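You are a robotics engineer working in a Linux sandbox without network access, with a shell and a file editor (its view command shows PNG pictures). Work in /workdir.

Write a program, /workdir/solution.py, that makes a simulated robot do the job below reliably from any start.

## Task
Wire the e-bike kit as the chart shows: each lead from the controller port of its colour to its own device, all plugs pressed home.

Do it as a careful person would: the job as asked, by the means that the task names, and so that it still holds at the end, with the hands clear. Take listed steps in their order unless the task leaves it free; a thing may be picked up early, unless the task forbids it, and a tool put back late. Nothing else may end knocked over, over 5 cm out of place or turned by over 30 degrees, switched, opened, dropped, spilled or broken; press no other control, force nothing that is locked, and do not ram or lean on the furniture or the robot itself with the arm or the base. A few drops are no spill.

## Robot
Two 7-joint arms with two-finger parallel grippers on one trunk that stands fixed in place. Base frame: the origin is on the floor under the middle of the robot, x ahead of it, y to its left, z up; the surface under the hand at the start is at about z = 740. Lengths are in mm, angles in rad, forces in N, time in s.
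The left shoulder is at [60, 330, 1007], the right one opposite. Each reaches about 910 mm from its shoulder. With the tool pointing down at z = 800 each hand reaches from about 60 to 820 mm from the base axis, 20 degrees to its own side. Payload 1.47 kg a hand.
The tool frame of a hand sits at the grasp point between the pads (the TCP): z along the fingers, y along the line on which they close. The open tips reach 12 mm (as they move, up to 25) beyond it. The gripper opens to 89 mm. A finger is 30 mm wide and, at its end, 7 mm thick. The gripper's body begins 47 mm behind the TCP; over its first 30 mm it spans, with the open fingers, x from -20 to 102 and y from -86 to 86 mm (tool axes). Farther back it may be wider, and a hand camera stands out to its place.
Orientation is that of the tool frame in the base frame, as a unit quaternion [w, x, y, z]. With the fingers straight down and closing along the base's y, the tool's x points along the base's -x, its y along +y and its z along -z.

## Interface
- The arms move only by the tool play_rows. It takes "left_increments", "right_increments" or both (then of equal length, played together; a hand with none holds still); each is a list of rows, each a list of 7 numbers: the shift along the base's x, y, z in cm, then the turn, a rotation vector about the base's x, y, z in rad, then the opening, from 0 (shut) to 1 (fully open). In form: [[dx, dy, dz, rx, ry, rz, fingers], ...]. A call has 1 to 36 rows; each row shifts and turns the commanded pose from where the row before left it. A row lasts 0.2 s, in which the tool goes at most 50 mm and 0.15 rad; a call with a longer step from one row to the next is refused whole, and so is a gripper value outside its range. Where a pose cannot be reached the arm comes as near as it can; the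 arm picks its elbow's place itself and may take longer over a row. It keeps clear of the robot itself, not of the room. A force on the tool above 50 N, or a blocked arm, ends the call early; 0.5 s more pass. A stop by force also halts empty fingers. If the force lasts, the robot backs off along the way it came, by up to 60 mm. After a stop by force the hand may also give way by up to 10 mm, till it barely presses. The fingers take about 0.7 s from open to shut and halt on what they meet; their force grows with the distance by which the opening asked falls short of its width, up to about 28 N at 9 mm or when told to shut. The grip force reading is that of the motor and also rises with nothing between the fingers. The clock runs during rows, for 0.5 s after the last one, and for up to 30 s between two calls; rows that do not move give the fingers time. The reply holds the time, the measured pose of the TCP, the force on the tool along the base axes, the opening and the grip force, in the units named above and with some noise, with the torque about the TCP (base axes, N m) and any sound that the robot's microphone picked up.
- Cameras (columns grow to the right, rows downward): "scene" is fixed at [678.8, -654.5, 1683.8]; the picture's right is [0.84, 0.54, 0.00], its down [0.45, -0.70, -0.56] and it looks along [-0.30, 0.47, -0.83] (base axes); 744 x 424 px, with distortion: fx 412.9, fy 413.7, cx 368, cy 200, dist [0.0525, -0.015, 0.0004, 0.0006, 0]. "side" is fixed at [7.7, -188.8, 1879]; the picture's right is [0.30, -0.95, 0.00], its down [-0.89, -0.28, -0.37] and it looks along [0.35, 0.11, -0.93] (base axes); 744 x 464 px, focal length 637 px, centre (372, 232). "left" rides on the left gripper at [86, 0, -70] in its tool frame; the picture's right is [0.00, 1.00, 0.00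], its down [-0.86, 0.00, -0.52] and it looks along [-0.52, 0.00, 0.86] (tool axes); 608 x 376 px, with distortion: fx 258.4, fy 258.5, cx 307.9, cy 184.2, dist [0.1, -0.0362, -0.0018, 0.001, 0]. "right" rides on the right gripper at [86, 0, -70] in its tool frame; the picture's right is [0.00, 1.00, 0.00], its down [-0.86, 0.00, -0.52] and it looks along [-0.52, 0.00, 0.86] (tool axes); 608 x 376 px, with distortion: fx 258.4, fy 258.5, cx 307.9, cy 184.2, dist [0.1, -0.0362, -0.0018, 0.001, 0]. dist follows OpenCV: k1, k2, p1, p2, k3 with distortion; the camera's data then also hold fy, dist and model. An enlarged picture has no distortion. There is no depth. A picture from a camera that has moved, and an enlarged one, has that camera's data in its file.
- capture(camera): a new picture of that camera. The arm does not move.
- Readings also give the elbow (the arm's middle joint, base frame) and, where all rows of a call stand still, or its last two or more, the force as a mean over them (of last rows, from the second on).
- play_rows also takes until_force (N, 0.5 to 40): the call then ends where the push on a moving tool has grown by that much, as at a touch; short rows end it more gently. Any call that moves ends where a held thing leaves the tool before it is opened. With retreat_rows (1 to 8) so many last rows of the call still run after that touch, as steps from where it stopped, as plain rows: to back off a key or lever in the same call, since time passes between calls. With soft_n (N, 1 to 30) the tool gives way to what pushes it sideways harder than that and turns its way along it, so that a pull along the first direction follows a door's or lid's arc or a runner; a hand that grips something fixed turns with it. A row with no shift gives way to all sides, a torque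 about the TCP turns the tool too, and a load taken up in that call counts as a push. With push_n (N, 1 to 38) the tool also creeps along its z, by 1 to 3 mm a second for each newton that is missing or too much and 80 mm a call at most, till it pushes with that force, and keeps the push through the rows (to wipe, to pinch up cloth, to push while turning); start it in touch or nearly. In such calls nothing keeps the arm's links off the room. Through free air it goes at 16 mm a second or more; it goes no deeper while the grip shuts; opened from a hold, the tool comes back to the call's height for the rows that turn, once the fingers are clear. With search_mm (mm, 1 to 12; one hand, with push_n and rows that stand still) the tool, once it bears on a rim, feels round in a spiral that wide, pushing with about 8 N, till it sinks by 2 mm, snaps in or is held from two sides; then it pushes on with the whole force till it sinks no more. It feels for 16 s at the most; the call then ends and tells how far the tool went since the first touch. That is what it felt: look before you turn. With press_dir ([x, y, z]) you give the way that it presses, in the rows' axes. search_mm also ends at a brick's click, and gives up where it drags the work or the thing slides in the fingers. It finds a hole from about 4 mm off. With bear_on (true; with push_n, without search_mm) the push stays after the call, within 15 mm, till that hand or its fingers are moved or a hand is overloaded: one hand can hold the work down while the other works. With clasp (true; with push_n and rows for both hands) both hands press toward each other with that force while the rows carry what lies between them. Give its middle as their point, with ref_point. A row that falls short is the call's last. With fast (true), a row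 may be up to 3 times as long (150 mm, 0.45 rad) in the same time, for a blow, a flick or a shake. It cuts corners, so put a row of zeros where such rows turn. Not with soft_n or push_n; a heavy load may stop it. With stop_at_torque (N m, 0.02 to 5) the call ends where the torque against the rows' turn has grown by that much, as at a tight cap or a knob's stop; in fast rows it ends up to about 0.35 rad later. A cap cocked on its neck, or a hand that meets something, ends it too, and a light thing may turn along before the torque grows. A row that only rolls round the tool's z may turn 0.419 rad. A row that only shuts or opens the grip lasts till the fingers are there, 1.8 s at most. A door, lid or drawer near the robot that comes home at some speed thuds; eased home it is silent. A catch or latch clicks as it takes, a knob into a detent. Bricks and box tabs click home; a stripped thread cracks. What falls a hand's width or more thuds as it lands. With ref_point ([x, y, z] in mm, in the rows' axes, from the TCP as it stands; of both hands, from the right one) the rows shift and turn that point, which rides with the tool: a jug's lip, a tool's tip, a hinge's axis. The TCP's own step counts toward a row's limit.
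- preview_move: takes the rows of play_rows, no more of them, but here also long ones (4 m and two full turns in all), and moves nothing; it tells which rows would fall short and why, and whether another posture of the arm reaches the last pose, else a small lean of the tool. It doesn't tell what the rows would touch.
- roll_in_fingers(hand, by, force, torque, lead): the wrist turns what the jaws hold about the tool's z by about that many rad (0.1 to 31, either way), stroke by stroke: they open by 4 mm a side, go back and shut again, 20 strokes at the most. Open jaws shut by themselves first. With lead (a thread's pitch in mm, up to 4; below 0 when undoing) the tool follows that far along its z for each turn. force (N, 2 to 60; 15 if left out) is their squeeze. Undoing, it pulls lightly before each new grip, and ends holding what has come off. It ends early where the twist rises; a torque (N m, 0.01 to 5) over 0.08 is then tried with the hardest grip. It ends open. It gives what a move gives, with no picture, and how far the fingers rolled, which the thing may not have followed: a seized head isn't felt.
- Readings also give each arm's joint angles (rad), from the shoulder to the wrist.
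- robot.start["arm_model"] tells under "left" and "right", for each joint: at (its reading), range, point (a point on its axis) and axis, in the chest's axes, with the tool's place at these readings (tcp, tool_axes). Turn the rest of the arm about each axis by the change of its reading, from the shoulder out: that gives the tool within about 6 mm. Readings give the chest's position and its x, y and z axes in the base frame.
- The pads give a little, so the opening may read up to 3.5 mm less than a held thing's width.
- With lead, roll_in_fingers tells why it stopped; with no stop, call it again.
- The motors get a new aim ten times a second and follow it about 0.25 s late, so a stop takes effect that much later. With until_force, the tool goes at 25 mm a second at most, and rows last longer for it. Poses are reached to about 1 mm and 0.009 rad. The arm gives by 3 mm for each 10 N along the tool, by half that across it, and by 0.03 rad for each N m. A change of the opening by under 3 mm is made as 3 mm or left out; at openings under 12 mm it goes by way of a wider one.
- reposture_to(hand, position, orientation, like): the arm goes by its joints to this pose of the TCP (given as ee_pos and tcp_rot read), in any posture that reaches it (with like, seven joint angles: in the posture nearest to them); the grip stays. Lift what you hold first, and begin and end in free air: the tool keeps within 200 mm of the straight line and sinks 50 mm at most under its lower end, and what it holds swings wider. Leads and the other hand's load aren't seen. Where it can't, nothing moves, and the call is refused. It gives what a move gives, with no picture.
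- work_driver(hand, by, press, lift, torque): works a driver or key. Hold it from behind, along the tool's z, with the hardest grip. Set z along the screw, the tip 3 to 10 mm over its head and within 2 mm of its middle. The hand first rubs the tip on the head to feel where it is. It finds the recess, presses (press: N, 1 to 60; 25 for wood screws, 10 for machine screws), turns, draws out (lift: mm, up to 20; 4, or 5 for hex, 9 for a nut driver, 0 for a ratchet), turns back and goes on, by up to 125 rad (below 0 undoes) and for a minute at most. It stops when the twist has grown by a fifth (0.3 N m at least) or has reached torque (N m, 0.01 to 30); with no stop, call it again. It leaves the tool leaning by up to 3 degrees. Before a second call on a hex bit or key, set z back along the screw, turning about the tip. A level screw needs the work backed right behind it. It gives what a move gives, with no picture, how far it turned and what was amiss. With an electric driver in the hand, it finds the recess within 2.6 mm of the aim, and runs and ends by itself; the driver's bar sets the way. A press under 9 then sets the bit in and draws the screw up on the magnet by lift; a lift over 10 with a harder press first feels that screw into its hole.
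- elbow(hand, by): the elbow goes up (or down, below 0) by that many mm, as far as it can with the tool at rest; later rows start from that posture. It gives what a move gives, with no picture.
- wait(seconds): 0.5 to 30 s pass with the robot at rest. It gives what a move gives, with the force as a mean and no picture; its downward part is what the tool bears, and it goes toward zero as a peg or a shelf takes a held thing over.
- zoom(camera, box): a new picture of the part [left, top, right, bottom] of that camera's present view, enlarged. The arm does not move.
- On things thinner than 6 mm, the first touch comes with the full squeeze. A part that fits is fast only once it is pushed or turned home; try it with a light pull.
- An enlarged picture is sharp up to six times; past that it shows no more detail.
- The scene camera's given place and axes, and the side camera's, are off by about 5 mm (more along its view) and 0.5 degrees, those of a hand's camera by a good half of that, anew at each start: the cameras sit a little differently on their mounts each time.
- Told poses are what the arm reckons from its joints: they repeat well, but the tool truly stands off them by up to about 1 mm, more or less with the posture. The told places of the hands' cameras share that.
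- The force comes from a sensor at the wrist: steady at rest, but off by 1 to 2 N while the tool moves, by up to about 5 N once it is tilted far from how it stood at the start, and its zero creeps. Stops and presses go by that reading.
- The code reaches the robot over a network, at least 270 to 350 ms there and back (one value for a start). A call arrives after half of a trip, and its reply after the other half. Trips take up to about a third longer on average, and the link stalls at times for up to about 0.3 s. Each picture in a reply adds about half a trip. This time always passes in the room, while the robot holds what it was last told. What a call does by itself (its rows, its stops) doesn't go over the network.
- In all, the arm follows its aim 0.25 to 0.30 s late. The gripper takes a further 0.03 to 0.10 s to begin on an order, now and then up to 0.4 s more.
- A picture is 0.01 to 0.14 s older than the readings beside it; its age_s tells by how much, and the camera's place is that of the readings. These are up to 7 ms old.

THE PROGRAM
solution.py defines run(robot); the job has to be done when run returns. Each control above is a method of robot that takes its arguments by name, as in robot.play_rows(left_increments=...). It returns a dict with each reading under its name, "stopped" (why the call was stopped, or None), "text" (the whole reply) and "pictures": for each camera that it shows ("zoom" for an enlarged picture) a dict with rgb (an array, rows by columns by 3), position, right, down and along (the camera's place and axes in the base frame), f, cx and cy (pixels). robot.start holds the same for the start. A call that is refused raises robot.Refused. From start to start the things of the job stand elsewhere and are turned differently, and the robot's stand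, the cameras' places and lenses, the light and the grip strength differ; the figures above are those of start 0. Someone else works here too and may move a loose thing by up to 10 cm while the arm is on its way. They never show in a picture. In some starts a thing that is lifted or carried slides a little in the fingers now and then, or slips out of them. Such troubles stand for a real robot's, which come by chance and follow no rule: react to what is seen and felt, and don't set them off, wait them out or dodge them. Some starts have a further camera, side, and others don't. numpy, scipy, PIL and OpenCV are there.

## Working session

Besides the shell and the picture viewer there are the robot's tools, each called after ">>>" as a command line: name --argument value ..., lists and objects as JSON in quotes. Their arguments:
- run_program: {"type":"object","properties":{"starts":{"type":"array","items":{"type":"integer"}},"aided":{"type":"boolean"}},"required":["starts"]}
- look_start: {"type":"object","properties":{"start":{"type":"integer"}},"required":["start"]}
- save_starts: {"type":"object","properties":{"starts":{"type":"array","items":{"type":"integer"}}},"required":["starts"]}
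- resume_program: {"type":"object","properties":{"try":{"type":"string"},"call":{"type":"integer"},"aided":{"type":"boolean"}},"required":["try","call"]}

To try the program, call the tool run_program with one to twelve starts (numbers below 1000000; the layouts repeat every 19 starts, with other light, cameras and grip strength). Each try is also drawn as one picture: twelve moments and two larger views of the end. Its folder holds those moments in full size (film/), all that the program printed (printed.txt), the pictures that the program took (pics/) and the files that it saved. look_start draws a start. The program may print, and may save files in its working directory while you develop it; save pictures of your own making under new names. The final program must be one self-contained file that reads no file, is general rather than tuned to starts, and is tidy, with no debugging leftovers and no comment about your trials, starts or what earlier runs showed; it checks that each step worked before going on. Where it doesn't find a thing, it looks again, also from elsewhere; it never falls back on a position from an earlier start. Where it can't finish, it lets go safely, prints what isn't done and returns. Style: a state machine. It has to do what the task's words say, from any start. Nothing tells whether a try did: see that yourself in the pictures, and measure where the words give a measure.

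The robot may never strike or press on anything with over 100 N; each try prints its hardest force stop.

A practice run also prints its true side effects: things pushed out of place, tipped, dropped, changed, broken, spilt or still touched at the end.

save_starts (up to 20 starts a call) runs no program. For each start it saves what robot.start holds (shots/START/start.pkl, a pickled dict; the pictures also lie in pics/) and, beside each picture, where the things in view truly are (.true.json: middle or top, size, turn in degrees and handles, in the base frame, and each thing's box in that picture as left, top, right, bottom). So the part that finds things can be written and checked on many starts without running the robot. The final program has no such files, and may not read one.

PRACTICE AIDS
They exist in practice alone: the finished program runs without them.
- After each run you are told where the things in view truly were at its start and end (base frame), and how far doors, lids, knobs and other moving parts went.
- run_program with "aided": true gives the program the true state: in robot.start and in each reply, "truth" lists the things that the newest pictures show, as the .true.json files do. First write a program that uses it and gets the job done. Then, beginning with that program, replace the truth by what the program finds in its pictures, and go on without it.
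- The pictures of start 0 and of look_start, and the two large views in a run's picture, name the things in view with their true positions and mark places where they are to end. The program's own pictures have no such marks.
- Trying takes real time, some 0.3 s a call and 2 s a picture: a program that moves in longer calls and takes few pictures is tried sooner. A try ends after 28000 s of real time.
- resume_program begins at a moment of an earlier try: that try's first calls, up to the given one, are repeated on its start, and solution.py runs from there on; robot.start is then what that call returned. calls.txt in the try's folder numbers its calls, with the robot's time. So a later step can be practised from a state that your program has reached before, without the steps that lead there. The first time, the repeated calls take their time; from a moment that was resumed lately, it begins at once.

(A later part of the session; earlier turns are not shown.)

```bash
cd /workdir; ls; ls dev; wc -l dev/p*.py
```

```text
dev
pics
runs
shots
solution.py
start0
base.py
build.py
cam.py
e1.py
e2.py
e3.py
e4.py
e5.py
ed.py
layouts.pkl
lib.py
mont.py
p1_geom.py
p2_arms.py
p3_board.py
p4_leads.py
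p5_plan.py
p6_job.py
plan_test.py
pushes.py
show.py
showlog.py
sum.sh
t_collect.py
t_probe.py
t_reach.py
t_trace.py
viz.py
  186 dev/p1_geom.py
  146 dev/p2_arms.py
  104 dev/p3_board.py
  223 dev/p4_leads.py
  429 dev/p5_plan.py
  346 dev/p6_job.py
   21 dev/plan_test.py
   22 dev/pushes.py
 1477 total
```

```bash
cd /workdir; cat dev/p5_plan.py
```

```text
# ---------------------------------------------------------------- planning
FLOAT = 0.7  # the gap kept between the fingertips and the table
GRIP_BEHIND = 6.0  # the pads' middle behind a plug's, so that its face stands clear of them
PITCH = {"battery": -0.16, "headlamp": -0.08}  # the hand leans back from these tall devices
USUAL_HOLD = np.array([GRIP_BEHIND, 0.0, TIP_BEYOND_TCP + FLOAT - PLUG_RADIUS])
CARRY_HEIGHT = 62.0
MOST_SETBACKS = 18
LEAD_SPAN = 363.0  # from plug to plug when a lead is dragged
PULL_BEHIND = 60.0  # a held plug drags its lead as if by this point behind it
STIFF_LENGTH = 60.0  # a plug that is so near to the fingers moves and turns with them
LANES = (100.0, 140.0, 180.0, 220.0)  # how far out from the ports a plug may be carried
SHIFT_COST = 3.0
LINE_UP = PLUG_FACE + PIN_LENGTH + 8.0  # a plug's middle out from its port's face before the push


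@lru_cache(maxsize=None)
def hand_outline(opening):
    """Points on the outside of a hand, in its tool frame."""
    points = []
    for up in np.arange(0.0, 141.0, 4.0):
        deep = np.interp(up, [0, 4, 45, 50, 64, 72, 100], [11, 16, 16, 10, 10, 25, 32])
        wide = opening / 2 + np.interp(up, [0, 11, 12, 37, 45, 68, 80, 90], [7, 7, 14, 14, 16, 52, 52, 44])
        points += [(x, y, up) for x in (-deep, 0.0, deep) for y in (-wide, 0.0, wide)]
    points += product((-56.0, -44.0), (-28.0, 0.0, 28.0), (103.0, 115.0, 140.0))
    points += product((70.0, 92.0, 114.0), (-25.0, 0.0, 25.0), (93.0, 105.0, 120.0))
    points += product((40.0, 55.0), (-12.0, 12.0), (112.0, 125.0))
    return np.array(points) * [1, 1, -1] + TIP_BEYOND_TCP * UP


def lowest_point(pose, opening):
    """The height over the table of the hand's lowest point."""
    return pose.place[2] + (hand_outline(opening) @ pose.axes()[2]).min() - TABLE_Z


def patch(place, yaw, along, across):
    """Points 2 mm apart over a rectangle on the table, given by its ranges along and across a heading."""
    grid = np.stack(np.meshgrid(np.arange(*along, 2.0), np.arange(*across, 2.0)), -1).reshape(-1, 2)
    return place + grid @ [heading(yaw), heading(yaw + np.pi / 2)]


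@dataclass(frozen=True)
class Grasp:
    """A way to take a lead: by its plug, or by its cable so far from the plug."""
    hand: str
    plug: Plug
    on_cable: float
    spot: np.ndarray
    yaw: float
    opening: float
    roll: float = 0.0
    pitch: float = 0.0
    port: str = None  # where the plug goes; None if it is only to be laid elsewhere
    lane: float = 85.0
    after: tuple = ()  # the leads that are to be wired before this one
    out_of: str = None  # the port that the plug sits in now

    def pose(self):
        """The hand just off the table, with the spot between its pads."""
        lean = self.roll * heading(self.yaw) + self.pitch * heading(self.yaw + np.pi / 2)
        pose = Pose(self.spot, self.yaw, lean)
        corner = 10.0 * np.sign(self.pitch) if self.on_cable else 0.0
        bite = np.array([corner, 0.0, TIP_BEYOND_TCP - (self.spot[2] - TABLE_Z) + FLOAT])
        pose = pose.shifted(-pose.axes() @ bite)
        down = pose.axes()[:, 2]
        return pose.shifted(down * (FLOAT - lowest_point(pose, self.opening)) / down[2])

    def for_plug(self, plug):
        """The same grasp by the plug, where that is now seen."""
        yaw = plug.yaw if np.cos(self.yaw - plug.yaw) > 0.0 else plug.yaw + np.pi
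        return replace(self, plug=plug, spot=plug.place - GRIP_BEHIND * heading(plug.yaw), yaw=yaw)


def buried(colours, u, d):
    """From 0 to 1, how far places on the table lie within the loop that one of these leads forms when wired."""
    worst = 0.0
    for colour in colours:
        ends = np.array([PORTS[colour], PORTS[CHART[colour]]])
        half = np.ptp(ends) / 2
        bulge = np.sqrt(2 * (CABLE_LENGTH / np.pi) ** 2 - half ** 2) + PLUG_FACE + PLUG_TAIL + 8.0
        aside, out = abs(u - ends.mean()) / half, np.maximum(d, 1.0) / bulge
        size = (aside ** 2.5 + out ** 2.5) ** 0.4
        outside = (size - 1.0) * size ** 1.5 / np.hypot(aside ** 1.5 / half, out ** 1.5 / bulge)
        worst = np.maximum(worst, np.minimum(1.0, (40.0 - outside) / 20.0))
    return worst


@dataclass(frozen=True)
class End:
    """One end of a lead in many forecasts at once: flat places and yaws in the board's frame, and the cost of
    whatever hinders taking it as long as it stays where it is."""
    place: np.ndarray
    yaw: np.ndarray
    snag: np.ndarray = 0.0


class Forecast:
    """Roughly what moves of one lead cost, together with all that is left to do on it after them."""
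    CELL = 4.0
    US, DS = np.arange(-720.0, 720.0, CELL), np.arange(-100.0, 360.0, CELL)

    def __init__(self, planner, colour, earlier):
        self.board, self.ports = planner.board, planner.open_ports(colour)
        self.seated = {colour, CHART[colour]}.difference(self.ports)
        self.shoulders = {hand: self.board.flat(planner.arms.shoulder[hand]) for hand in HANDS}
        self.port_effort = {(hand, port): planner.port_effort(hand, port) for hand in HANDS for port in self.ports}
        u, d = np.meshgrid(self.US, self.DS)
        others = np.float32(planner.overview.others(colour, self.board.point(u, d, PLUG_RADIUS)) > 0.4)
        self.crowd = cv2.GaussianBlur(others, (0, 0), 10.0 / self.CELL)
        off_kit = np.hypot(np.maximum(abs(u) - KIT_END, 0.0), np.maximum(d, 0.0))
        site = np.maximum((90.0 - off_kit) / 10.0, 0.0) + np.maximum(np.maximum(d - 240.0, abs(u) - 620.0) / 12.0, 0.0)
        site += 6.0 * buried(earlier, u, d) + 6.0 * cv2.GaussianBlur(others, (0, 0), 16.0 / self.CELL)
        for weight, place in [(4.0, plug.place) for plug in planner.other_plugs(colour)] + planner.failures:
            site += weight * np.exp(-abs(1j * u - d - self.board.flat(place)) ** 2 / 30.0 ** 2)
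        self.site = np.float32(site)

    def end(self, plug, snag=0.0):
        return End(np.atleast_1d(self.board.flat(plug.place)), np.atleast_1d(plug.yaw - self.board.yaw), snag)

    def at(self, costs, places):
        cells = [(-places.real - self.DS[0]) / self.CELL, (places.imag - self.US[0]) / self.CELL]
        return ndimage.map_coordinates(costs, cells, order=0, mode="nearest")

    def hand_yaw(self, hand, place, yaw):
        middle = np.angle(place - self.shoulders[hand])
        return middle + wrap(yaw - middle)

    def strain(self, hand, place, hand_yaw):
        offset = place - self.shoulders[hand]
        return arm_strain(abs(offset), 130.0, hand_yaw - np.angle(offset))

    def taking(self, hand, end):
        strain = self.strain(hand, end.place, self.hand_yaw(hand, end.place, end.yaw))
        return 0.5 * strain + 12.0 * np.maximum(strain - 0.75, 0.0) + self.at(self.site, end.place) + end.snag

    def drag(self, corners, end, leash):
        """An end that trails on a leash behind a point going by these corners: where it is left, how far the leash
        swings round, and the cost of its running into other leads and of the cable being pushed together."""
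        place, span = end.place, corners[0] - end.place
        nearest = roomy = np.minimum(abs(span), 0.8 * leash)
        swing = swept = 0.0
        for (a, b), share in product(zip(corners, corners[1:]), np.linspace(0.0, 1.0, 15)[1:]):
            last, span = span, a + share * (b - a) - place + 1e-6
            slide = np.maximum(abs(span) - leash, 0.0)
            place, swing = place + slide * span / abs(span), swing + np.angle(span * np.conj(last))
            swept, nearest = swept + slide * self.at(self.crowd, place), np.minimum(nearest, abs(span))
        moved = np.minimum(abs(place - end.place) / 60.0, 1.0)
        trailed = End(place, end.yaw + moved * wrap(np.angle(-span) - end.yaw), end.snag * (1.0 - moved))
        return trailed, swing, np.minimum(0.15 * swept, 3.0) + (roomy - nearest) / 20.0

    def kink(self, hand, end, seated, port):
        """The cost of a lead's second plug turning the wrong way round on its way to its port."""
        outward = np.angle(end.place - 1j * PORTS[seated]) % (2 * np.pi)
        unwound = outward + wrap(end.yaw - outward) - 2 * np.pi * (PORTS[port] < PORTS[seated])
        return 7.0 * (abs(unwound - self.hand_yaw(hand, end.place, end.yaw)) > 1.0)

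    def second(self, end, seated, port):
        """The cost of wiring a lead's second plug, which may be shifted first."""
        costs = [(self.taking(hand, end) + self.port_effort[hand, port], self.kink(hand, end, seated, port)) for hand in HANDS]
        return np.min([np.minimum(cost, 4.0 + 0.5 * cost) + kink for cost, kink in costs], axis=0)

    def carrying(self, end, other, port):
        """By hand and lane, the cost of bringing a held end to a port and of wiring the other end after it."""
        if other is None:
            return {(hand, Grasp.lane): self.port_effort[hand, port] + self.kink(hand, end, *self.seated, port) for hand in HANDS}
        costs, pull = {}, end.place - PULL_BEHIND * np.exp(1j * end.yaw)
        for lane in LANES:
            corners = [pull] + [1j * PORTS[port] - out - PULL_BEHIND for out in (lane, LINE_UP)]
            trailed, swing, cost = self.drag(corners, other, LEAD_SPAN - PULL_BEHIND)
            cost = cost + abs(lane - 140.0) / 200.0 + self.second(trailed, port, *set(self.ports) - {port})
            for hand in HANDS:
                bend = wrap(end.yaw - np.angle(pull - other.place)) - self.hand_yaw(hand, end.place, end.yaw) - swing
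                costs[hand, lane] = cost + self.port_effort[hand, port] + 5.0 * np.maximum(abs(bend) - 2.0, 0.0)
        return costs

    def wiring(self, one, other):
        """The cost of all that is left to do on a lead with these loose ends; other is None if that one is seated."""
        if other is None:
            return self.second(one, *self.seated, *self.ports)
        costs = []
        for end, trailing in ((one, other), (other, one)):
            taking = {hand: self.taking(hand, end) for hand in HANDS}
            costs += [taking[hand] + cost for port in self.ports for (hand, _), cost in self.carrying(end, trailing, port).items()]
        return np.min(np.broadcast_arrays(*costs), axis=0)

    def layings(self, grasp, end, other):
        """The grasp moved to the places where it had best lay the lead down, each with its cost."""
        spot, leash, stiff = self.board.flat(grasp.spot), LEAD_SPAN - grasp.on_cable, grasp.on_cable < STIFF_LENGTH
        aside, out, bend = (grid.ravel() for grid in np.meshgrid(np.arange(-240.0, 241.0, 30.0), np.arange(90.0, 266.0, 25.0),
                                                                 (0.0, 0.5, -0.5) if stiff else 0.0))
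        goal = 1j * (spot.imag + aside) - out
        far = other or End(1j * PORTS[min(self.seated)] - PLUG_FACE - PULL_BEHIND, 0.0)
        trailed, swing, cost = self.drag([spot, goal], far, leash if other else leash - PULL_BEHIND)
        if other is None:
            cost = np.where(abs(trailed.place - far.place) > 1.0, np.inf, 0.3 * cost)
        if stiff:
            turned = swing + bend - wrap(end.yaw - np.angle(spot - far.place))
            laid = End(goal + (end.place - spot) * np.exp(1j * turned), end.yaw + turned)
        else:
            turned = bend
            laid, _, dragging = self.drag([spot, goal], end, abs(end.place - spot))
            cost = cost + dragging
        cable = goal + np.linspace(0.0, 1.0, 30)[:, None] * (trailed.place - goal)
        cost = cost + abs(goal - spot) / 200.0 + 0.3 * abs(turned) + abs(bend) + 10.0 * self.at(self.crowd, cable).mean(0)
        cost += 0.4 * self.at(self.site, laid.place) + 4.0 * (abs(laid.place - end.place) + 80.0 * abs(turned) < 45.0)
        strain = self.strain(grasp.hand, goal, self.hand_yaw(grasp.hand, spot, grasp.yaw - self.board.yaw) + turned)
        cost += np.where(strain < 0.9, 0.5 * strain, np.inf) + self.wiring(laid, other and trailed)
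        spots = self.board.point(goal.imag, out, grasp.spot[2] - TABLE_Z)
        return [(cost[i], replace(grasp, spot=spots[i], yaw=grasp.yaw + turned[i])) for i in np.argsort(cost)[:8] if cost[i] < np.inf]


class Planner:
    """Chooses what to take next, how to take it and where to bring it."""

    def __init__(self, arms, boards):
        self.arms, self.boards, self.board = arms, boards, boards["right"]
        self.seated = set()
        self.loose = {}
        self.overview = None
        self.failures = []
        self.setbacks = dict.fromkeys(COLOURS, 0)

    def open_ports(self, colour):
        return [port for port in (colour, CHART[colour]) if port not in self.seated]

    def other_plugs(self, colour):
        return [plug for plugs in self.loose.values() for plug in plugs if plug.colour != colour]

    def partner(self, plug):
        """The lead's other plug, guessed if it is not seen; None once that is seated."""
        if len(self.open_ports(plug.colour)) < 2:
            return None
        if len(self.loose[plug.colour]) < 2:
            return Plug(plug.colour, plug.place - LEAD_SPAN * heading(plug.yaw), plug.yaw + np.pi, 0.0, covered=True)
        return max(self.loose[plug.colour], key=lambda other: np.linalg.norm(other.place - plug.place))

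    def forecast(self, colour, after=()):
        return Forecast(self, colour, [lead for lead in COLOURS if lead in after or not self.open_ports(lead)])

    def ends(self, forecast, plug):
        """This plug and the lead's other one as the forecast takes them; None for one that is seated."""
        def snag(loose):
            return 0.0 if any(self.ways_to_port(loose, port) for port in forecast.ports) else 4.0

        return [loose and forecast.end(loose, snag(loose)) for loose in (plug, self.partner(plug))]

    def clearance(self, pose, opening):
        """How far the hand stays off the kit and its seated plugs."""
        blocks = BLOCKS + [(PORTS[port] - PLUG_RADIUS, PORTS[port] + PLUG_RADIUS, 40.0, PORT_HEIGHT + PLUG_RADIUS)
                           for port in self.seated]
        right, left, out, top = np.array(blocks).T[..., None]
        u, d, h = self.board.local(pose.place + hand_outline(opening) @ pose.axes().T)
        return np.maximum(np.maximum(right - u, u - left), np.maximum(d - out, h - top)).min()

    def effort(self, grasp):
        """What a grasp costs for the arm and by the kit's nearness; infinite if it is not possible."""
        pose = grasp.pose()
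        strain = max(self.arms.strain(grasp.hand, p) for p in (pose, pose.at_height(SAFE_Z)))
        if strain > 1.0:
            return np.inf
        clearance = self.clearance(pose, grasp.opening)
        if clearance < 3.0:
            return np.inf
        return 0.5 * strain + 2.0 / clearance + 3.0 * abs(grasp.roll) + abs(grasp.pitch) + 6.0 / grasp.opening

    def clutter(self, grasp):
        """What a grasp costs by the other leads under or between the fingers and by failures at the same spot."""
        wide = grasp.opening / 2 + 7.0

        def area(length, width):
            under = patch(grasp.spot, grasp.yaw, (-length, length + 0.1), (-width, width + 0.1))
            return 4.0 * np.sum(self.overview.others(grasp.plug.colour, under) > 0.4)

        cost = area(18.0, wide + 2.0) / (40.0 if grasp.on_cable else 200.0)
        if grasp.on_cable and area(16.0, grasp.opening / 2) > 12.0:
            cost += 8.0
        for other in filter(None, self.other_plugs(grasp.plug.colour) + [self.partner(grasp.plug)]):
            body = other.place + np.linspace(-10.0, 12.0, 6)[:, None] * heading(other.yaw) - grasp.spot
            beyond = np.abs(body @ np.transpose([heading(grasp.yaw), heading(grasp.yaw + np.pi / 2)])) - [14.0, wide]
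            gap = np.linalg.norm(np.maximum(beyond, 0.0), axis=1).min()
            cost += np.interp(gap, [3.0, 5.0, 9.0], [12.0, 2.0, 0.0])
        return cost + sum(weight for weight, spot in self.failures if np.linalg.norm((grasp.spot - spot)[:2]) < 15.0)

    def seat_pose(self, hand, port, held, out, aside=0.0, above=0.0):
        """The hand's pose with the plug that it holds at held (tool frame) in line with a port, so far out from it."""
        board = self.boards[hand]
        target = board.point(PORTS[port] + aside, out, PORT_HEIGHT + above)
        left = heading(board.yaw + np.pi / 2)
        outward = np.sign((board.port(port) - self.arms.shoulder[hand]) @ left)
        for roll in np.arange(0.0, 0.31, 0.05):
            pose = Pose(target, board.yaw, outward * roll * heading(board.yaw) + PITCH.get(port, 0.0) * left)
            home = pose.shifted(board.port(port) - target - pose.axes() @ held)
            if self.arms.strain(hand, home) < 0.9:
                break
        return pose.shifted(-pose.axes() @ held)

    def port_effort(self, hand, port):
        pose = self.seat_pose(hand, port, USUAL_HOLD, PLUG_FACE)
        strain = self.arms.strain(hand, pose)
        return np.inf if strain > 1.0 else 0.5 * strain + 6.0 * abs(pose.lean @ heading(pose.yaw))

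    def plug_grasps(self, plug, pitch, port=None, backwards=False):
        blank = Grasp("", plug, 0.0, plug.place, plug.yaw + np.pi * backwards, 0.0, pitch=pitch, port=port)
        shapes = [(26.0, 0.0), (21.0, 0.0), (21.0, 0.08), (21.0, -0.08), (20.0, 0.15), (20.0, -0.15)]
        return [replace(blank.for_plug(plug), hand=hand, opening=opening, roll=roll)
                for hand in HANDS for opening, roll in shapes if not plug.covered]

    def cable_grasps(self, plug):
        tail = plug.place - PLUG_TAIL * heading(plug.yaw)
        trail = follow_cable(self.overview, plug.colour, tail, plug.yaw + np.pi, 240.0)
        grasps = []
        for i in range(2, len(trail) - 2):
            if None not in trail[i - 2:i + 3]:
                chord = trail[i - 2][0] - trail[i + 2][0]
                spot = np.append(trail[i][0][:2], TABLE_Z + CABLE_RADIUS)
                for hand, flip, skew, pitch in product(HANDS, (0.0, np.pi), (0.0, 0.35, -0.35), (0.0, 0.3, -0.3)):
                    grasp = Grasp(hand, plug, PLUG_TAIL + (i + 1) * CABLE_STEP, spot,
                                  np.arctan2(chord[1], chord[0]) + flip + skew, 20.0, pitch=pitch)
                    grasps.append((0.5 + 2.0 * abs(skew) + 2.0 * abs(pitch) + grasp.on_cable / 60.0, grasp))
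        return grasps

    def ways_to_port(self, plug, port):
        """Grasps that can bring this plug straight into a port, with their costs."""
        hands = [hand for hand in HANDS if self.port_effort(hand, port) < np.inf]
        ways = [(self.effort(grasp), grasp) for grasp in self.plug_grasps(plug, PITCH.get(port, 0.0), port) if grasp.hand in hands]
        ways = [(cost, self.clutter(grasp), grasp) for cost, grasp in ways if cost < np.inf]
        return [(cost + clutter, grasp) for cost, clutter, grasp in ways if clutter < 3.5]

    def ways_to_wire(self, forecast, plug):
        ways, ends = [], self.ends(forecast, plug)
        for port in forecast.ports:
            onward = forecast.carrying(*ends, port)
            for own, grasp in self.ways_to_port(plug, port):
                cost, lane = min((cost[0], lane) for (hand, lane), cost in onward.items() if hand == grasp.hand)
                ways.append((own + cost, replace(grasp, lane=lane)))
        return ways

    def ways_to_shift(self, forecast, plug, after=()):
        """For each hand and each part of the lead, the best grasp that serves to lay it elsewhere, with its cost."""
        ways = [(0.3 * back + 2.0 * abs(pitch), grasp) for back, pitch in product((False, True), (0.0, 0.15, -0.15))
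                for grasp in self.plug_grasps(plug, pitch, None, back)]
        best = {}
        for cost, grasp in sorted(ways + self.cable_grasps(plug), key=first):
            kind = grasp.hand, -grasp.on_cable // STIFF_LENGTH, not grasp.on_cable and np.cos(grasp.yaw - plug.yaw) > 0.0
            to_beat = best.get(kind, [np.inf])[0]
            for part in (self.effort, self.clutter):
                cost = cost + part(grasp) if cost < to_beat else np.inf
            if cost < to_beat:
                best[kind] = cost, replace(grasp, after=after)
        ends = self.ends(forecast, plug)
        return [(SHIFT_COST + cost + rest, grasp) for cost, grasp in best.values()
                for rest, _ in forecast.layings(grasp, *ends)[:1]]

    def way_out_of(self, port, again):
        """The grasp by which a seated plug is drawn out, to be pushed in again or else laid down."""
        hand = min(HANDS, key=lambda h: self.port_effort(h, port))
        plug = Plug(LEAD_OF[port], self.board.point(PORTS[port], PLUG_FACE, PORT_HEIGHT), self.board.yaw, 1.0)
        return Grasp(hand, plug, 0.0, plug.place, plug.yaw, 22.0, pitch=PITCH.get(port, 0.0), port=port if again else None, out_of=port)

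    def ways_on(self, colour):
        """All ways to get on with a lead, the best first."""
        forecast, plugs = self.forecast(colour), self.loose[colour]
        ways = sorted((way for plug in plugs for way in self.ways_to_wire(forecast, plug)), key=first)[:6]
        if not ways or ways[0][0] > SHIFT_COST + 2.0:
            ways += [(cost + self.setbacks[colour] / 2, grasp) for plug in plugs for cost, grasp in self.ways_to_shift(forecast, plug)]
        ways += [(max(17.0 - self.setbacks[colour], 12.0), self.way_out_of(port, again=False)) for port in forecast.seated]
        return sorted(ways, key=first)

    def ways_to_clear(self, order):
        """Shifts that pay because the first lead of an order would bury a plug of a later one, the best first."""
        ways = []
        for rank, colour in enumerate(order):
            plugs, after = self.loose[colour], tuple(order[:rank])
            if rank and self.setbacks[colour] < 3 and any(buried(order[:1], *self.board.local(p.place)[:2]) > 0.5 for p in plugs):
                forecast = self.forecast(colour, after)
                staying = forecast.wiring(*self.ends(forecast, plugs[0]))[0]
                ways += [(cost - staying, grasp) for plug in plugs for cost, grasp in self.ways_to_shift(forecast, plug, after)]
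        return sorted((way for way in ways if way[0] < 1.0), key=first)

    def orders(self):
        """For each lead the best order of work that begins with it, the best of them first.  An order is good when
        it takes leads from the top and buries few loose ones; a lead that is begun is finished before the next."""
        leads = list(self.loose)
        ranks = np.array(list(permutations(range(len(leads)))))
        cost = np.zeros(len(ranks))
        for (lower, upper), plainly in self.overview.layering(self.loose).items():
            cost += 0.8 * plainly * (ranks[:, leads.index(lower)] < ranks[:, leads.index(upper)])
        for i, colour in enumerate(leads):
            ends = [plug.place for plug in self.loose[colour]]
            between = np.linspace(ends[0], ends[-1], 7)[1:-1] if ends else []
            for weight, place in [(1.0, end) for end in ends] + [(0.2, place) for place in between]:
                under = [buried([lead], *self.board.local(place)[:2]) for lead in leads]
                cost += weight * ((ranks < ranks[:, [i]]) * under).max(1)
            begun, missing = len(self.open_ports(colour)) == 1, len(ends) < len(self.open_ports(colour))
            cost += (ranks[:, i] == 0) * (1.0 * missing - 6.0 * begun + 7.0 * (self.setbacks[colour] // 6))
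        best = {}
        for rank in ranks[np.argsort(cost)]:
            order = [leads[i] for i in np.argsort(rank)]
            best.setdefault(tuple(order[:1]), order)
        return [order for order in best.values() if order and self.setbacks[order[0]] < MOST_SETBACKS]

    def next_grasps(self):
        """Grasps worth trying, the best first; those that promise little come only after every lead's better ones."""
        poor = []
        for order in self.orders():
            ways = self.ways_on(order[0])
            good = [way for way in ways if way[0] < 18.0]
            poor += ways[len(good):]
            if good:
                yield from (grasp for _, grasp in self.ways_to_clear(order) + good)
        yield from (grasp for _, grasp in sorted(poor, key=first))

    def carry_way(self, grasp, pose, held):
        """From the table up, clear of the kit, along the front of it and down before the port."""
        way = [self.seat_pose(grasp.hand, grasp.port, held, out, above=CARRY_HEIGHT - PORT_HEIGHT)
               for out in (grasp.lane, LINE_UP)]
        return self.lift_way(pose, CARRY_HEIGHT - PLUG_RADIUS) + way + [self.seat_pose(grasp.hand, grasp.port, held, LINE_UP)]

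    def lift_way(self, pose, height):
        """Straight up till the fingertips are so high, then out from the kit."""
        lifted = pose.at_height(TABLE_Z + TIP_BEYOND_TCP + height)
        return [lifted, lifted.shifted(-max(0.0, 95.0 - self.board.local(pose.place)[1]) * heading(self.board.yaw))]

    def laying_poses(self, grasp):
        """Hand poses at the table that would leave the lead fit to be wired, the best first."""
        forecast = self.forecast(grasp.plug.colour, grasp.after)
        layings = [laying for _, laying in forecast.layings(grasp, *self.ends(forecast, grasp.plug))]
        return [self.arms.fitted(grasp.hand, laying.pose()) for laying in layings if self.effort(laying) < np.inf]
```

```bash
cd /workdir; cat dev/p6_job.py
```

```text
# ---------------------------------------------------------------- the job
MOST_ROUNDS = 60
# The usual places of a camera for looking over the table, and further ones: along the board, height, tilt.
LOOKOUTS = [[(280.0, 385.0, 0.03), (-280.0, 385.0, 0.03)], [(0.0, 385.0, 0.03), (440.0, 300.0, 0.2), (-440.0, 300.0, 0.2)]]
CLOSE_LOOK_BOX = [158, 50, 458, 236]
# Where the plug is tried next, aside and above, when its pin has met the face beside the hole.
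PUSH_OFFSETS = [(0.0, 0.0), (0.0, 3.0), (0.0, -3.0), (3.0, 0.0), (-3.0, 0.0), (0.0, 6.0), (0.0, -6.0)]


class State(Enum):
    FIND_BOARD = auto()
    SURVEY = auto()
    LOOK = auto()
    CHOOSE = auto()
    AIM = auto()
    TAKE = auto()
    CARRY = auto()
    PUSH = auto()
    LAY_DOWN = auto()
    LET_GO = auto()
    INSPECT = auto()
    DRAW_OUT = auto()
    FINISH = auto()
    END = auto()


class Job:
    def __init__(self, robot):
        self.arms = Arms(robot)
        self.board = None
        self.planner = None
        self.grasp = None
        self.held = None  # the middle of the held plug in the tool frame
        self.rounds = 0
        self.fruitless_looks = 0

    def run(self):
        state = State.FIND_BOARD
        while state is not State.END:
            try:
                state = getattr(self, state.name.lower())()
            except self.arms.robot.Refused as refusal:
                print(f"Refused in {state.name}: {refusal}")
                state = State.END if state is State.FINISH else State.FINISH

    # ------------------------------------------------------------ getting about
    def park(self, hand):
        y = SIDE[hand] * 480.0
        if self.board:
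            y = np.clip(SIDE[hand] * 540.0, self.board.y - 600.0, self.board.y + 600.0)
        pose = Pose(np.array([330.0, y, TABLE_Z + 260.0]), 0.0)
        return self.arms.miss(hand, pose) < 12.0 or self.arms.travel(hand, pose, WIDE_OPEN)

    def go(self, hand, pose, opening=WIDE_OPEN):
        """Brings an empty hand to a pose over the table, with the other one out of its way."""
        self.park(HANDS[1 - HANDS.index(hand)])
        return self.arms.travel(hand, pose, opening)

    def view_from(self, pose, hand=None):
        """A picture from this pose, with the hand that takes it most easily; None if none gets there."""
        hands = [hand] if hand else sorted(HANDS, key=lambda h: np.linalg.norm(pose.place - self.arms.shoulder[h]))
        for hand in hands:
            if self.arms.strain(hand, pose) <= 1.0 and self.go(hand, pose):
                return self.arms.look(hand)
        return None

    def facing(self, hand, target, out, up):
        """The pose whose camera looks at a place on the kit from the front, as squarely as the wrist allows."""
        middle = self.arms.bearing(hand, target)
        yaw = middle + np.clip(wrap(np.pi - middle), -2.55, 2.55)
        return Pose(target + (out - CAMERA_PLACE[0]) * heading(yaw) + (up + CAMERA_PLACE[2]) * UP, yaw)

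    def lookout(self, u, up, tilt=0.0):
        """The pose whose camera looks back over the table from above the ports' faces."""
        pose = Pose(self.board.point(u, 14.0, up), self.board.yaw, -tilt * heading(self.board.yaw + np.pi / 2))
        return pose.shifted(-pose.axes() @ CAMERA_PLACE)

    # ------------------------------------------------------------ the states
    def find_board(self):
        pictures = self.arms.robot.start["pictures"]
        for camera in sorted(pictures, key=lambda name: name not in HANDS):
            self.board = self.board or find_controller(View(pictures[camera]))
        for x, y in product((550.0, 700.0), (0.0, -300.0, 300.0)):
            if self.board is None:
                hand = "left" if y > 0.0 else "right"
                view = self.view_from(self.facing(hand, np.array([x, y, TABLE_Z]), 290.0, 360.0), hand)
                self.board = view and find_controller(view)
        return State.SURVEY if self.board else State.FINISH

    def survey(self):
        """Measures the ports with each hand's own camera, after finding how that camera sits on its mount."""
        arms, views = self.arms, {}
        for hand in HANDS:
            fronts = [self.view_from(self.facing(hand, self.board.point(u, 0.0, PORT_HEIGHT), 150.0, 200.0), hand)
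                      for u in (0.0, SIDE[hand] * 260.0)]
            pictures = [view.picture for view in fronts if view]
            for u in SIDE[hand] * np.array([250.0, 130.0, 370.0]):
                over_table = Pose(self.board.point(u, 150.0, SAFE_Z - TABLE_Z), self.board.yaw + SIDE[hand] * np.pi / 2)
                view = self.view_from(over_table, hand)
                mount = view and calibrate(pictures + [view.picture])
                if mount is not None:
                    arms.mount[hand] = mount
                    break
            views[hand] = [View(picture, arms.mount[hand]) for picture in pictures]
        self.board = fit_board(views["left"] + views["right"], self.board)
        if self.board is None:
            self.rounds += 1
            return State.FIND_BOARD if self.rounds < 3 else State.FINISH
        self.planner = Planner(arms, {hand: fit_board(views[hand], self.board) or self.board for hand in HANDS})
        return State.LOOK

    def look(self):
        """Finds the loose plugs; looks from more places when one is missing or nothing could be done last time."""
        planner, maps = self.planner, []
        self.rounds += 1
        if self.rounds > MOST_ROUNDS:
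            return State.FINISH
        if len(planner.seated) == len(PORTS) or "pop" in " ".join(self.arms.sounds):
            return State.INSPECT
        for lookouts in LOOKOUTS:
            for u, *stance in sorted(lookouts, key=lambda at: np.linalg.norm(self.lookout(*at).place - self.last_place())):
                view = self.view_from(self.lookout(u, *stance))
                if view:
                    maps.append(TableMap(view, self.board, WIDE_OPEN, (u - 400.0, u + 400.0), (-80.0, TABLE_DEPTH)))
            planner.overview, planner.loose = Overview(maps), {}
            for colour in filter(planner.open_ports, COLOURS):
                seated = [self.board.point(PORTS[port], PLUG_FACE, PORT_HEIGHT)
                          for port in {colour, CHART[colour]} & planner.seated]
                planner.loose[colour] = planner.overview.loose_plugs(colour, seated)
            if not self.fruitless_looks and all(len(plugs) == len(planner.open_ports(colour))
                                                for colour, plugs in planner.loose.items()):
                break
        return State.CHOOSE

    def last_place(self):
        return self.grasp.spot if self.grasp else np.zeros(3)

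    def choose(self):
        arms, planner = self.arms, self.planner
        for grasp in planner.next_grasps():
            if grasp.out_of:
                self.grasp, self.fruitless_looks = grasp, 0
                return State.DRAW_OUT
            pose = arms.fitted(grasp.hand, grasp.pose())
            if grasp.port:
                way = planner.carry_way(grasp, pose, (grasp.plug.place - pose.place) @ pose.axes())
            else:
                way = planner.laying_poses(grasp)[:1]
            self.park(HANDS[1 - HANDS.index(grasp.hand)])
            if way and arms.reaches(grasp.hand, [pose.at_height(SAFE_Z), pose] + way):
                self.grasp, self.fruitless_looks = grasp, 0
                return State.AIM
        self.fruitless_looks += 1
        return State.LOOK if self.fruitless_looks < 3 else State.INSPECT

    def aim(self):
        """Looks closely from above the grasp and corrects it; the lead may have been moved meanwhile."""
        arms, grasp = self.arms, self.grasp
        if not self.go(grasp.hand, grasp.pose().at_height(SAFE_Z), grasp.opening):
            return self.failed()
        board = self.planner.boards[grasp.hand]
        u, d, _ = board.local(grasp.spot)
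        close = TableMap(arms.look(grasp.hand, CLOSE_LOOK_BOX), board, grasp.opening, (u - 70.0, u + 70.0),
                         (d - 70.0, d + 70.0), 0.7, grasp.spot[2] - TABLE_Z)
        if grasp.on_cable:
            around = patch(grasp.spot, grasp.yaw, (-6.0, 6.1), (-14.0, 14.1))
            weight = close.own(grasp.plug.colour, around) ** 2
            if weight.sum() < 4.0:
                return self.failed()
            across = heading(grasp.yaw + np.pi / 2)
            grasp = replace(grasp, spot=grasp.spot + across * (weight @ (around - grasp.spot) @ across) / weight.sum())
        else:
            seen = [plug for plug in close.plugs(grasp.plug.colour) if np.linalg.norm(plug.place - grasp.plug.place) < 25.0]
            plug = max(seen, key=lambda p: p.likeness, default=None)
            if plug is None or plug.covered or abs(wrap(plug.yaw - grasp.plug.yaw)) > 0.8:
                return self.failed()
            grasp = grasp.for_plug(plug)
        if self.planner.clearance(grasp.pose(), grasp.opening) < 1.5:
            return self.failed()
        self.grasp = grasp
        return State.TAKE

    def take(self):
        """Feels for the table with the fingers about the lead, then shuts them."""
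        arms, grasp, hand = self.arms, self.grasp, self.grasp.hand
        pose = arms.fitted(hand, grasp.pose())
        if not (arms.move(hand, pose.at_height(SAFE_Z)) and arms.move(hand, pose.shifted(18.0 * UP), until_force=6.0)):
            return self.failed()
        if arms.move(hand, pose.shifted(5.0 * UP), step=4.0, until_force=3.0):
            arms.move(hand, pose.shifted(-5.0 * UP), step=1.0, until_force=3.0)
        arms.move(hand, arms.pose(hand).shifted(FLOAT * UP))
        raised = lowest_point(arms.pose(hand), grasp.opening) - FLOAT
        if raised > (2.0 if grasp.on_cable else 6.0):
            return self.failed()
        low, high = (1.5, 6.5) if grasp.on_cable else (12.0, 15.6)
        width = arms.grip(hand, 0.0)
        if not grasp.on_cable and high < width < 20.0 and raised < 2.0:
            arms.grip(hand, grasp.opening)
            arms.move(hand, arms.pose(hand).shifted(3.3 * UP))
            width = arms.grip(hand, 0.0)
        if not low < width < high:
            return self.failed()
        pose = arms.pose(hand)
        self.held = (grasp.plug.place - pose.place) @ pose.axes() * [1.0, 0.0, 1.0]
        firm = self.held[2] < TIP_BEYOND_TCP - 1.0
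        return State.CARRY if grasp.port and firm else State.LAY_DOWN

    def holding(self):
        return self.arms.width(self.grasp.hand) > (1.5 if self.grasp.on_cable else 11.0)

    def carry(self):
        arms, grasp = self.arms, self.grasp
        way = self.planner.carry_way(grasp, arms.pose(grasp.hand), self.held)
        arrived = arms.move(grasp.hand, *way, until_force=6.0)
        if not self.holding():
            return self.failed()
        return State.PUSH if arrived else State.LAY_DOWN

    def push(self):
        """Pushes the plug straight at its port, a little aside each time that it meets the face."""
        arms, planner, hand, port = self.arms, self.planner, self.grasp.hand, self.grasp.port
        for aside, above in PUSH_OFFSETS:
            before = planner.seat_pose(hand, port, self.held, LINE_UP, aside, above)
            if not arms.move(hand, before, step=5.0, until_force=8.0):
                break
            snapped, slid = self.press_home(hand)
            if snapped:
                planner.seated.add(port)
                return State.LET_GO
            arms.move(hand, before, step=5.0)
            if not self.holding():
                return self.failed()
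            if slid:
                break
        planner.setbacks[self.grasp.plug.colour] += 2
        return State.LAY_DOWN

    def press_home(self, hand):
        """Presses the held plug in by small steps, giving way to what pushes it aside, as that would jam the pin.
        The push rises slowly in the hole and fast on the face.  Tells whether the plug snapped home, and
        whether the hand went so far that the plug must otherwise have slid in the fingers."""
        arms, inward = self.arms, heading(self.planner.boards[hand].yaw)
        heard, unloaded, start = len(arms.sounds), arms.force(hand), arms.pose(hand).place
        aim, step, pushes, depths = start, 4.0 * inward, [0.0], [0.0]
        for _ in range(22):
            snapped = "snap" in " ".join(arms.sounds[heard:])
            went = arms.nudge(hand, step)
            place, force = arms.pose(hand).place, arms.force(hand) - unloaded
            aim, push = aim + step if went else place, -force @ inward
            pushes.append(max(push, pushes[-1]))
            depths.append((place - start) @ inward)
            entered = depths[-1] - np.interp(2.5, pushes, depths) > 2.2
            if snapped or not went or push > (28.0 if entered else 11.0) or depths[-1] > LINE_UP - PLUG_FACE + 8.0:
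                break
            step = 2.0 * inward + 0.25 * (force + push * inward) + 0.5 * (push > 2.0) * UP
        arms.nudge(hand, place - aim)
        return "snap" in " ".join(arms.sounds[heard:]), depths[-1] > LINE_UP - PLUG_FACE

    def lay_down(self):
        """Lays what the hand holds on a free part of the table, or nearer by if the lead is caught on the way."""
        arms, grasp, hand = self.arms, self.grasp, self.grasp.hand
        self.planner.setbacks[grasp.plug.colour] += 1
        here = arms.pose(hand)
        lifted, clear = self.planner.lift_way(here, 40.0 if grasp.on_cable else CARRY_HEIGHT)
        if not grasp.on_cable:
            place = np.append((here.place + here.axes() @ self.held)[:2], TABLE_Z + PLUG_RADIUS)
            plug = replace(grasp.plug, place=place, yaw=here.yaw + grasp.plug.yaw - grasp.yaw)
            grasp = replace(grasp, yaw=here.yaw).for_plug(plug)
        for pose in self.planner.laying_poses(grasp):
            way = [lifted, clear, pose.at_height(lifted.place[2])]
            if arms.reaches(hand, way + [pose]):
                if not arms.move(hand, *way, until_force=5.0):
                    caught = arms.pose(hand)
                    share = min(1.0, 25.0 / max(np.linalg.norm(caught.place - clear.place), 1.0))
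                    arms.move(hand, caught.towards(clear, share), until_force=5.0)
                break
        pose = arms.pose(hand)
        down = pose.shifted((FLOAT + 1.0 - lowest_point(pose, grasp.opening)) * UP)
        if self.planner.clearance(down, grasp.opening) > 1.5:
            arms.move(hand, down, step=4.0, until_force=4.0)
        return State.LET_GO

    def failed(self):
        self.planner.failures.append((2.0, self.grasp.spot))
        self.planner.setbacks[self.grasp.plug.colour] += 1
        return State.LET_GO

    def let_go(self):
        arms, hand = self.arms, self.grasp.hand
        arms.grip(hand, max(self.grasp.opening, 22.0))
        if arms.pose(hand).place[2] < SAFE_Z - 5.0:
            arms.move(hand, arms.pose(hand).at_height(SAFE_Z))
        return State.LOOK

    def inspect(self):
        """Looks at the seated plugs from close above: those that are out are wired anew, as are those that stand off."""
        planner, standing_off = self.planner, []
        self.arms.sounds.clear()
        for middle in (290.0, 0.0, -290.0):
            ports = [port for port in planner.seated if abs(PORTS[port] - middle) < 145.0]
            view = ports and self.view_from(self.lookout(middle, 235.0, 0.15))
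            if view:
                strip = TableMap(view, self.board, WIDE_OPEN, (middle - 170.0, middle + 170.0), (-5.0, 110.0), 0.7, PORT_HEIGHT)
                for port in ports:
                    plug = strip.fit_plug(LEAD_OF[port], self.board.point(PORTS[port], PLUG_FACE, PORT_HEIGHT), self.board.yaw)
                    u, d, _ = self.board.local(plug.place)
                    if plug.likeness < 0.45 or abs(u - PORTS[port]) > 6.0 or d > PLUG_FACE + PIN_LENGTH:
                        planner.seated.remove(port)
                        self.fruitless_looks = 0
                    elif d > PLUG_FACE + 2.5 and planner.setbacks[plug.colour] < MOST_SETBACKS:
                        standing_off.append(port)
        if standing_off:
            self.grasp = planner.way_out_of(standing_off[0], again=True)
            return State.DRAW_OUT
        return State.FINISH if len(planner.seated) == len(PORTS) or self.fruitless_looks >= 3 else State.LOOK

    def draw_out(self):
        """Draws a plug out of its port: one that is not quite home, or one whose lead is stuck at its other end."""
        arms, planner, grasp, hand = self.arms, self.planner, self.grasp, self.grasp.hand
        planner.setbacks[grasp.plug.colour] += 3
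        self.held = USUAL_HOLD
        pose = planner.seat_pose(hand, grasp.out_of, self.held, PLUG_FACE + 1.0)
        if not (self.go(hand, pose.at_height(SAFE_Z), grasp.opening) and arms.move(hand, pose, until_force=6.0)):
            return State.LET_GO
        arms.grip(hand, 0.0)
        if not self.holding():
            return State.LET_GO
        planner.seated.remove(grasp.out_of)
        planner.loose.setdefault(grasp.plug.colour, []).append(grasp.plug)
        arms.move(hand, planner.seat_pose(hand, grasp.out_of, self.held, LINE_UP), step=3.0)
        arms.sounds.clear()
        return State.PUSH if grasp.port else State.LAY_DOWN

    def finish(self):
        for hand in HANDS:
            self.park(hand)
        seated = self.planner.seated if self.planner else set()
        missing = [port for port in PORTS if port not in seated]
        print("Not plugged in: " + ", ".join(missing) if missing else "All seven leads are wired.")
        return State.END


def run(robot):
    Job(robot).run()
```

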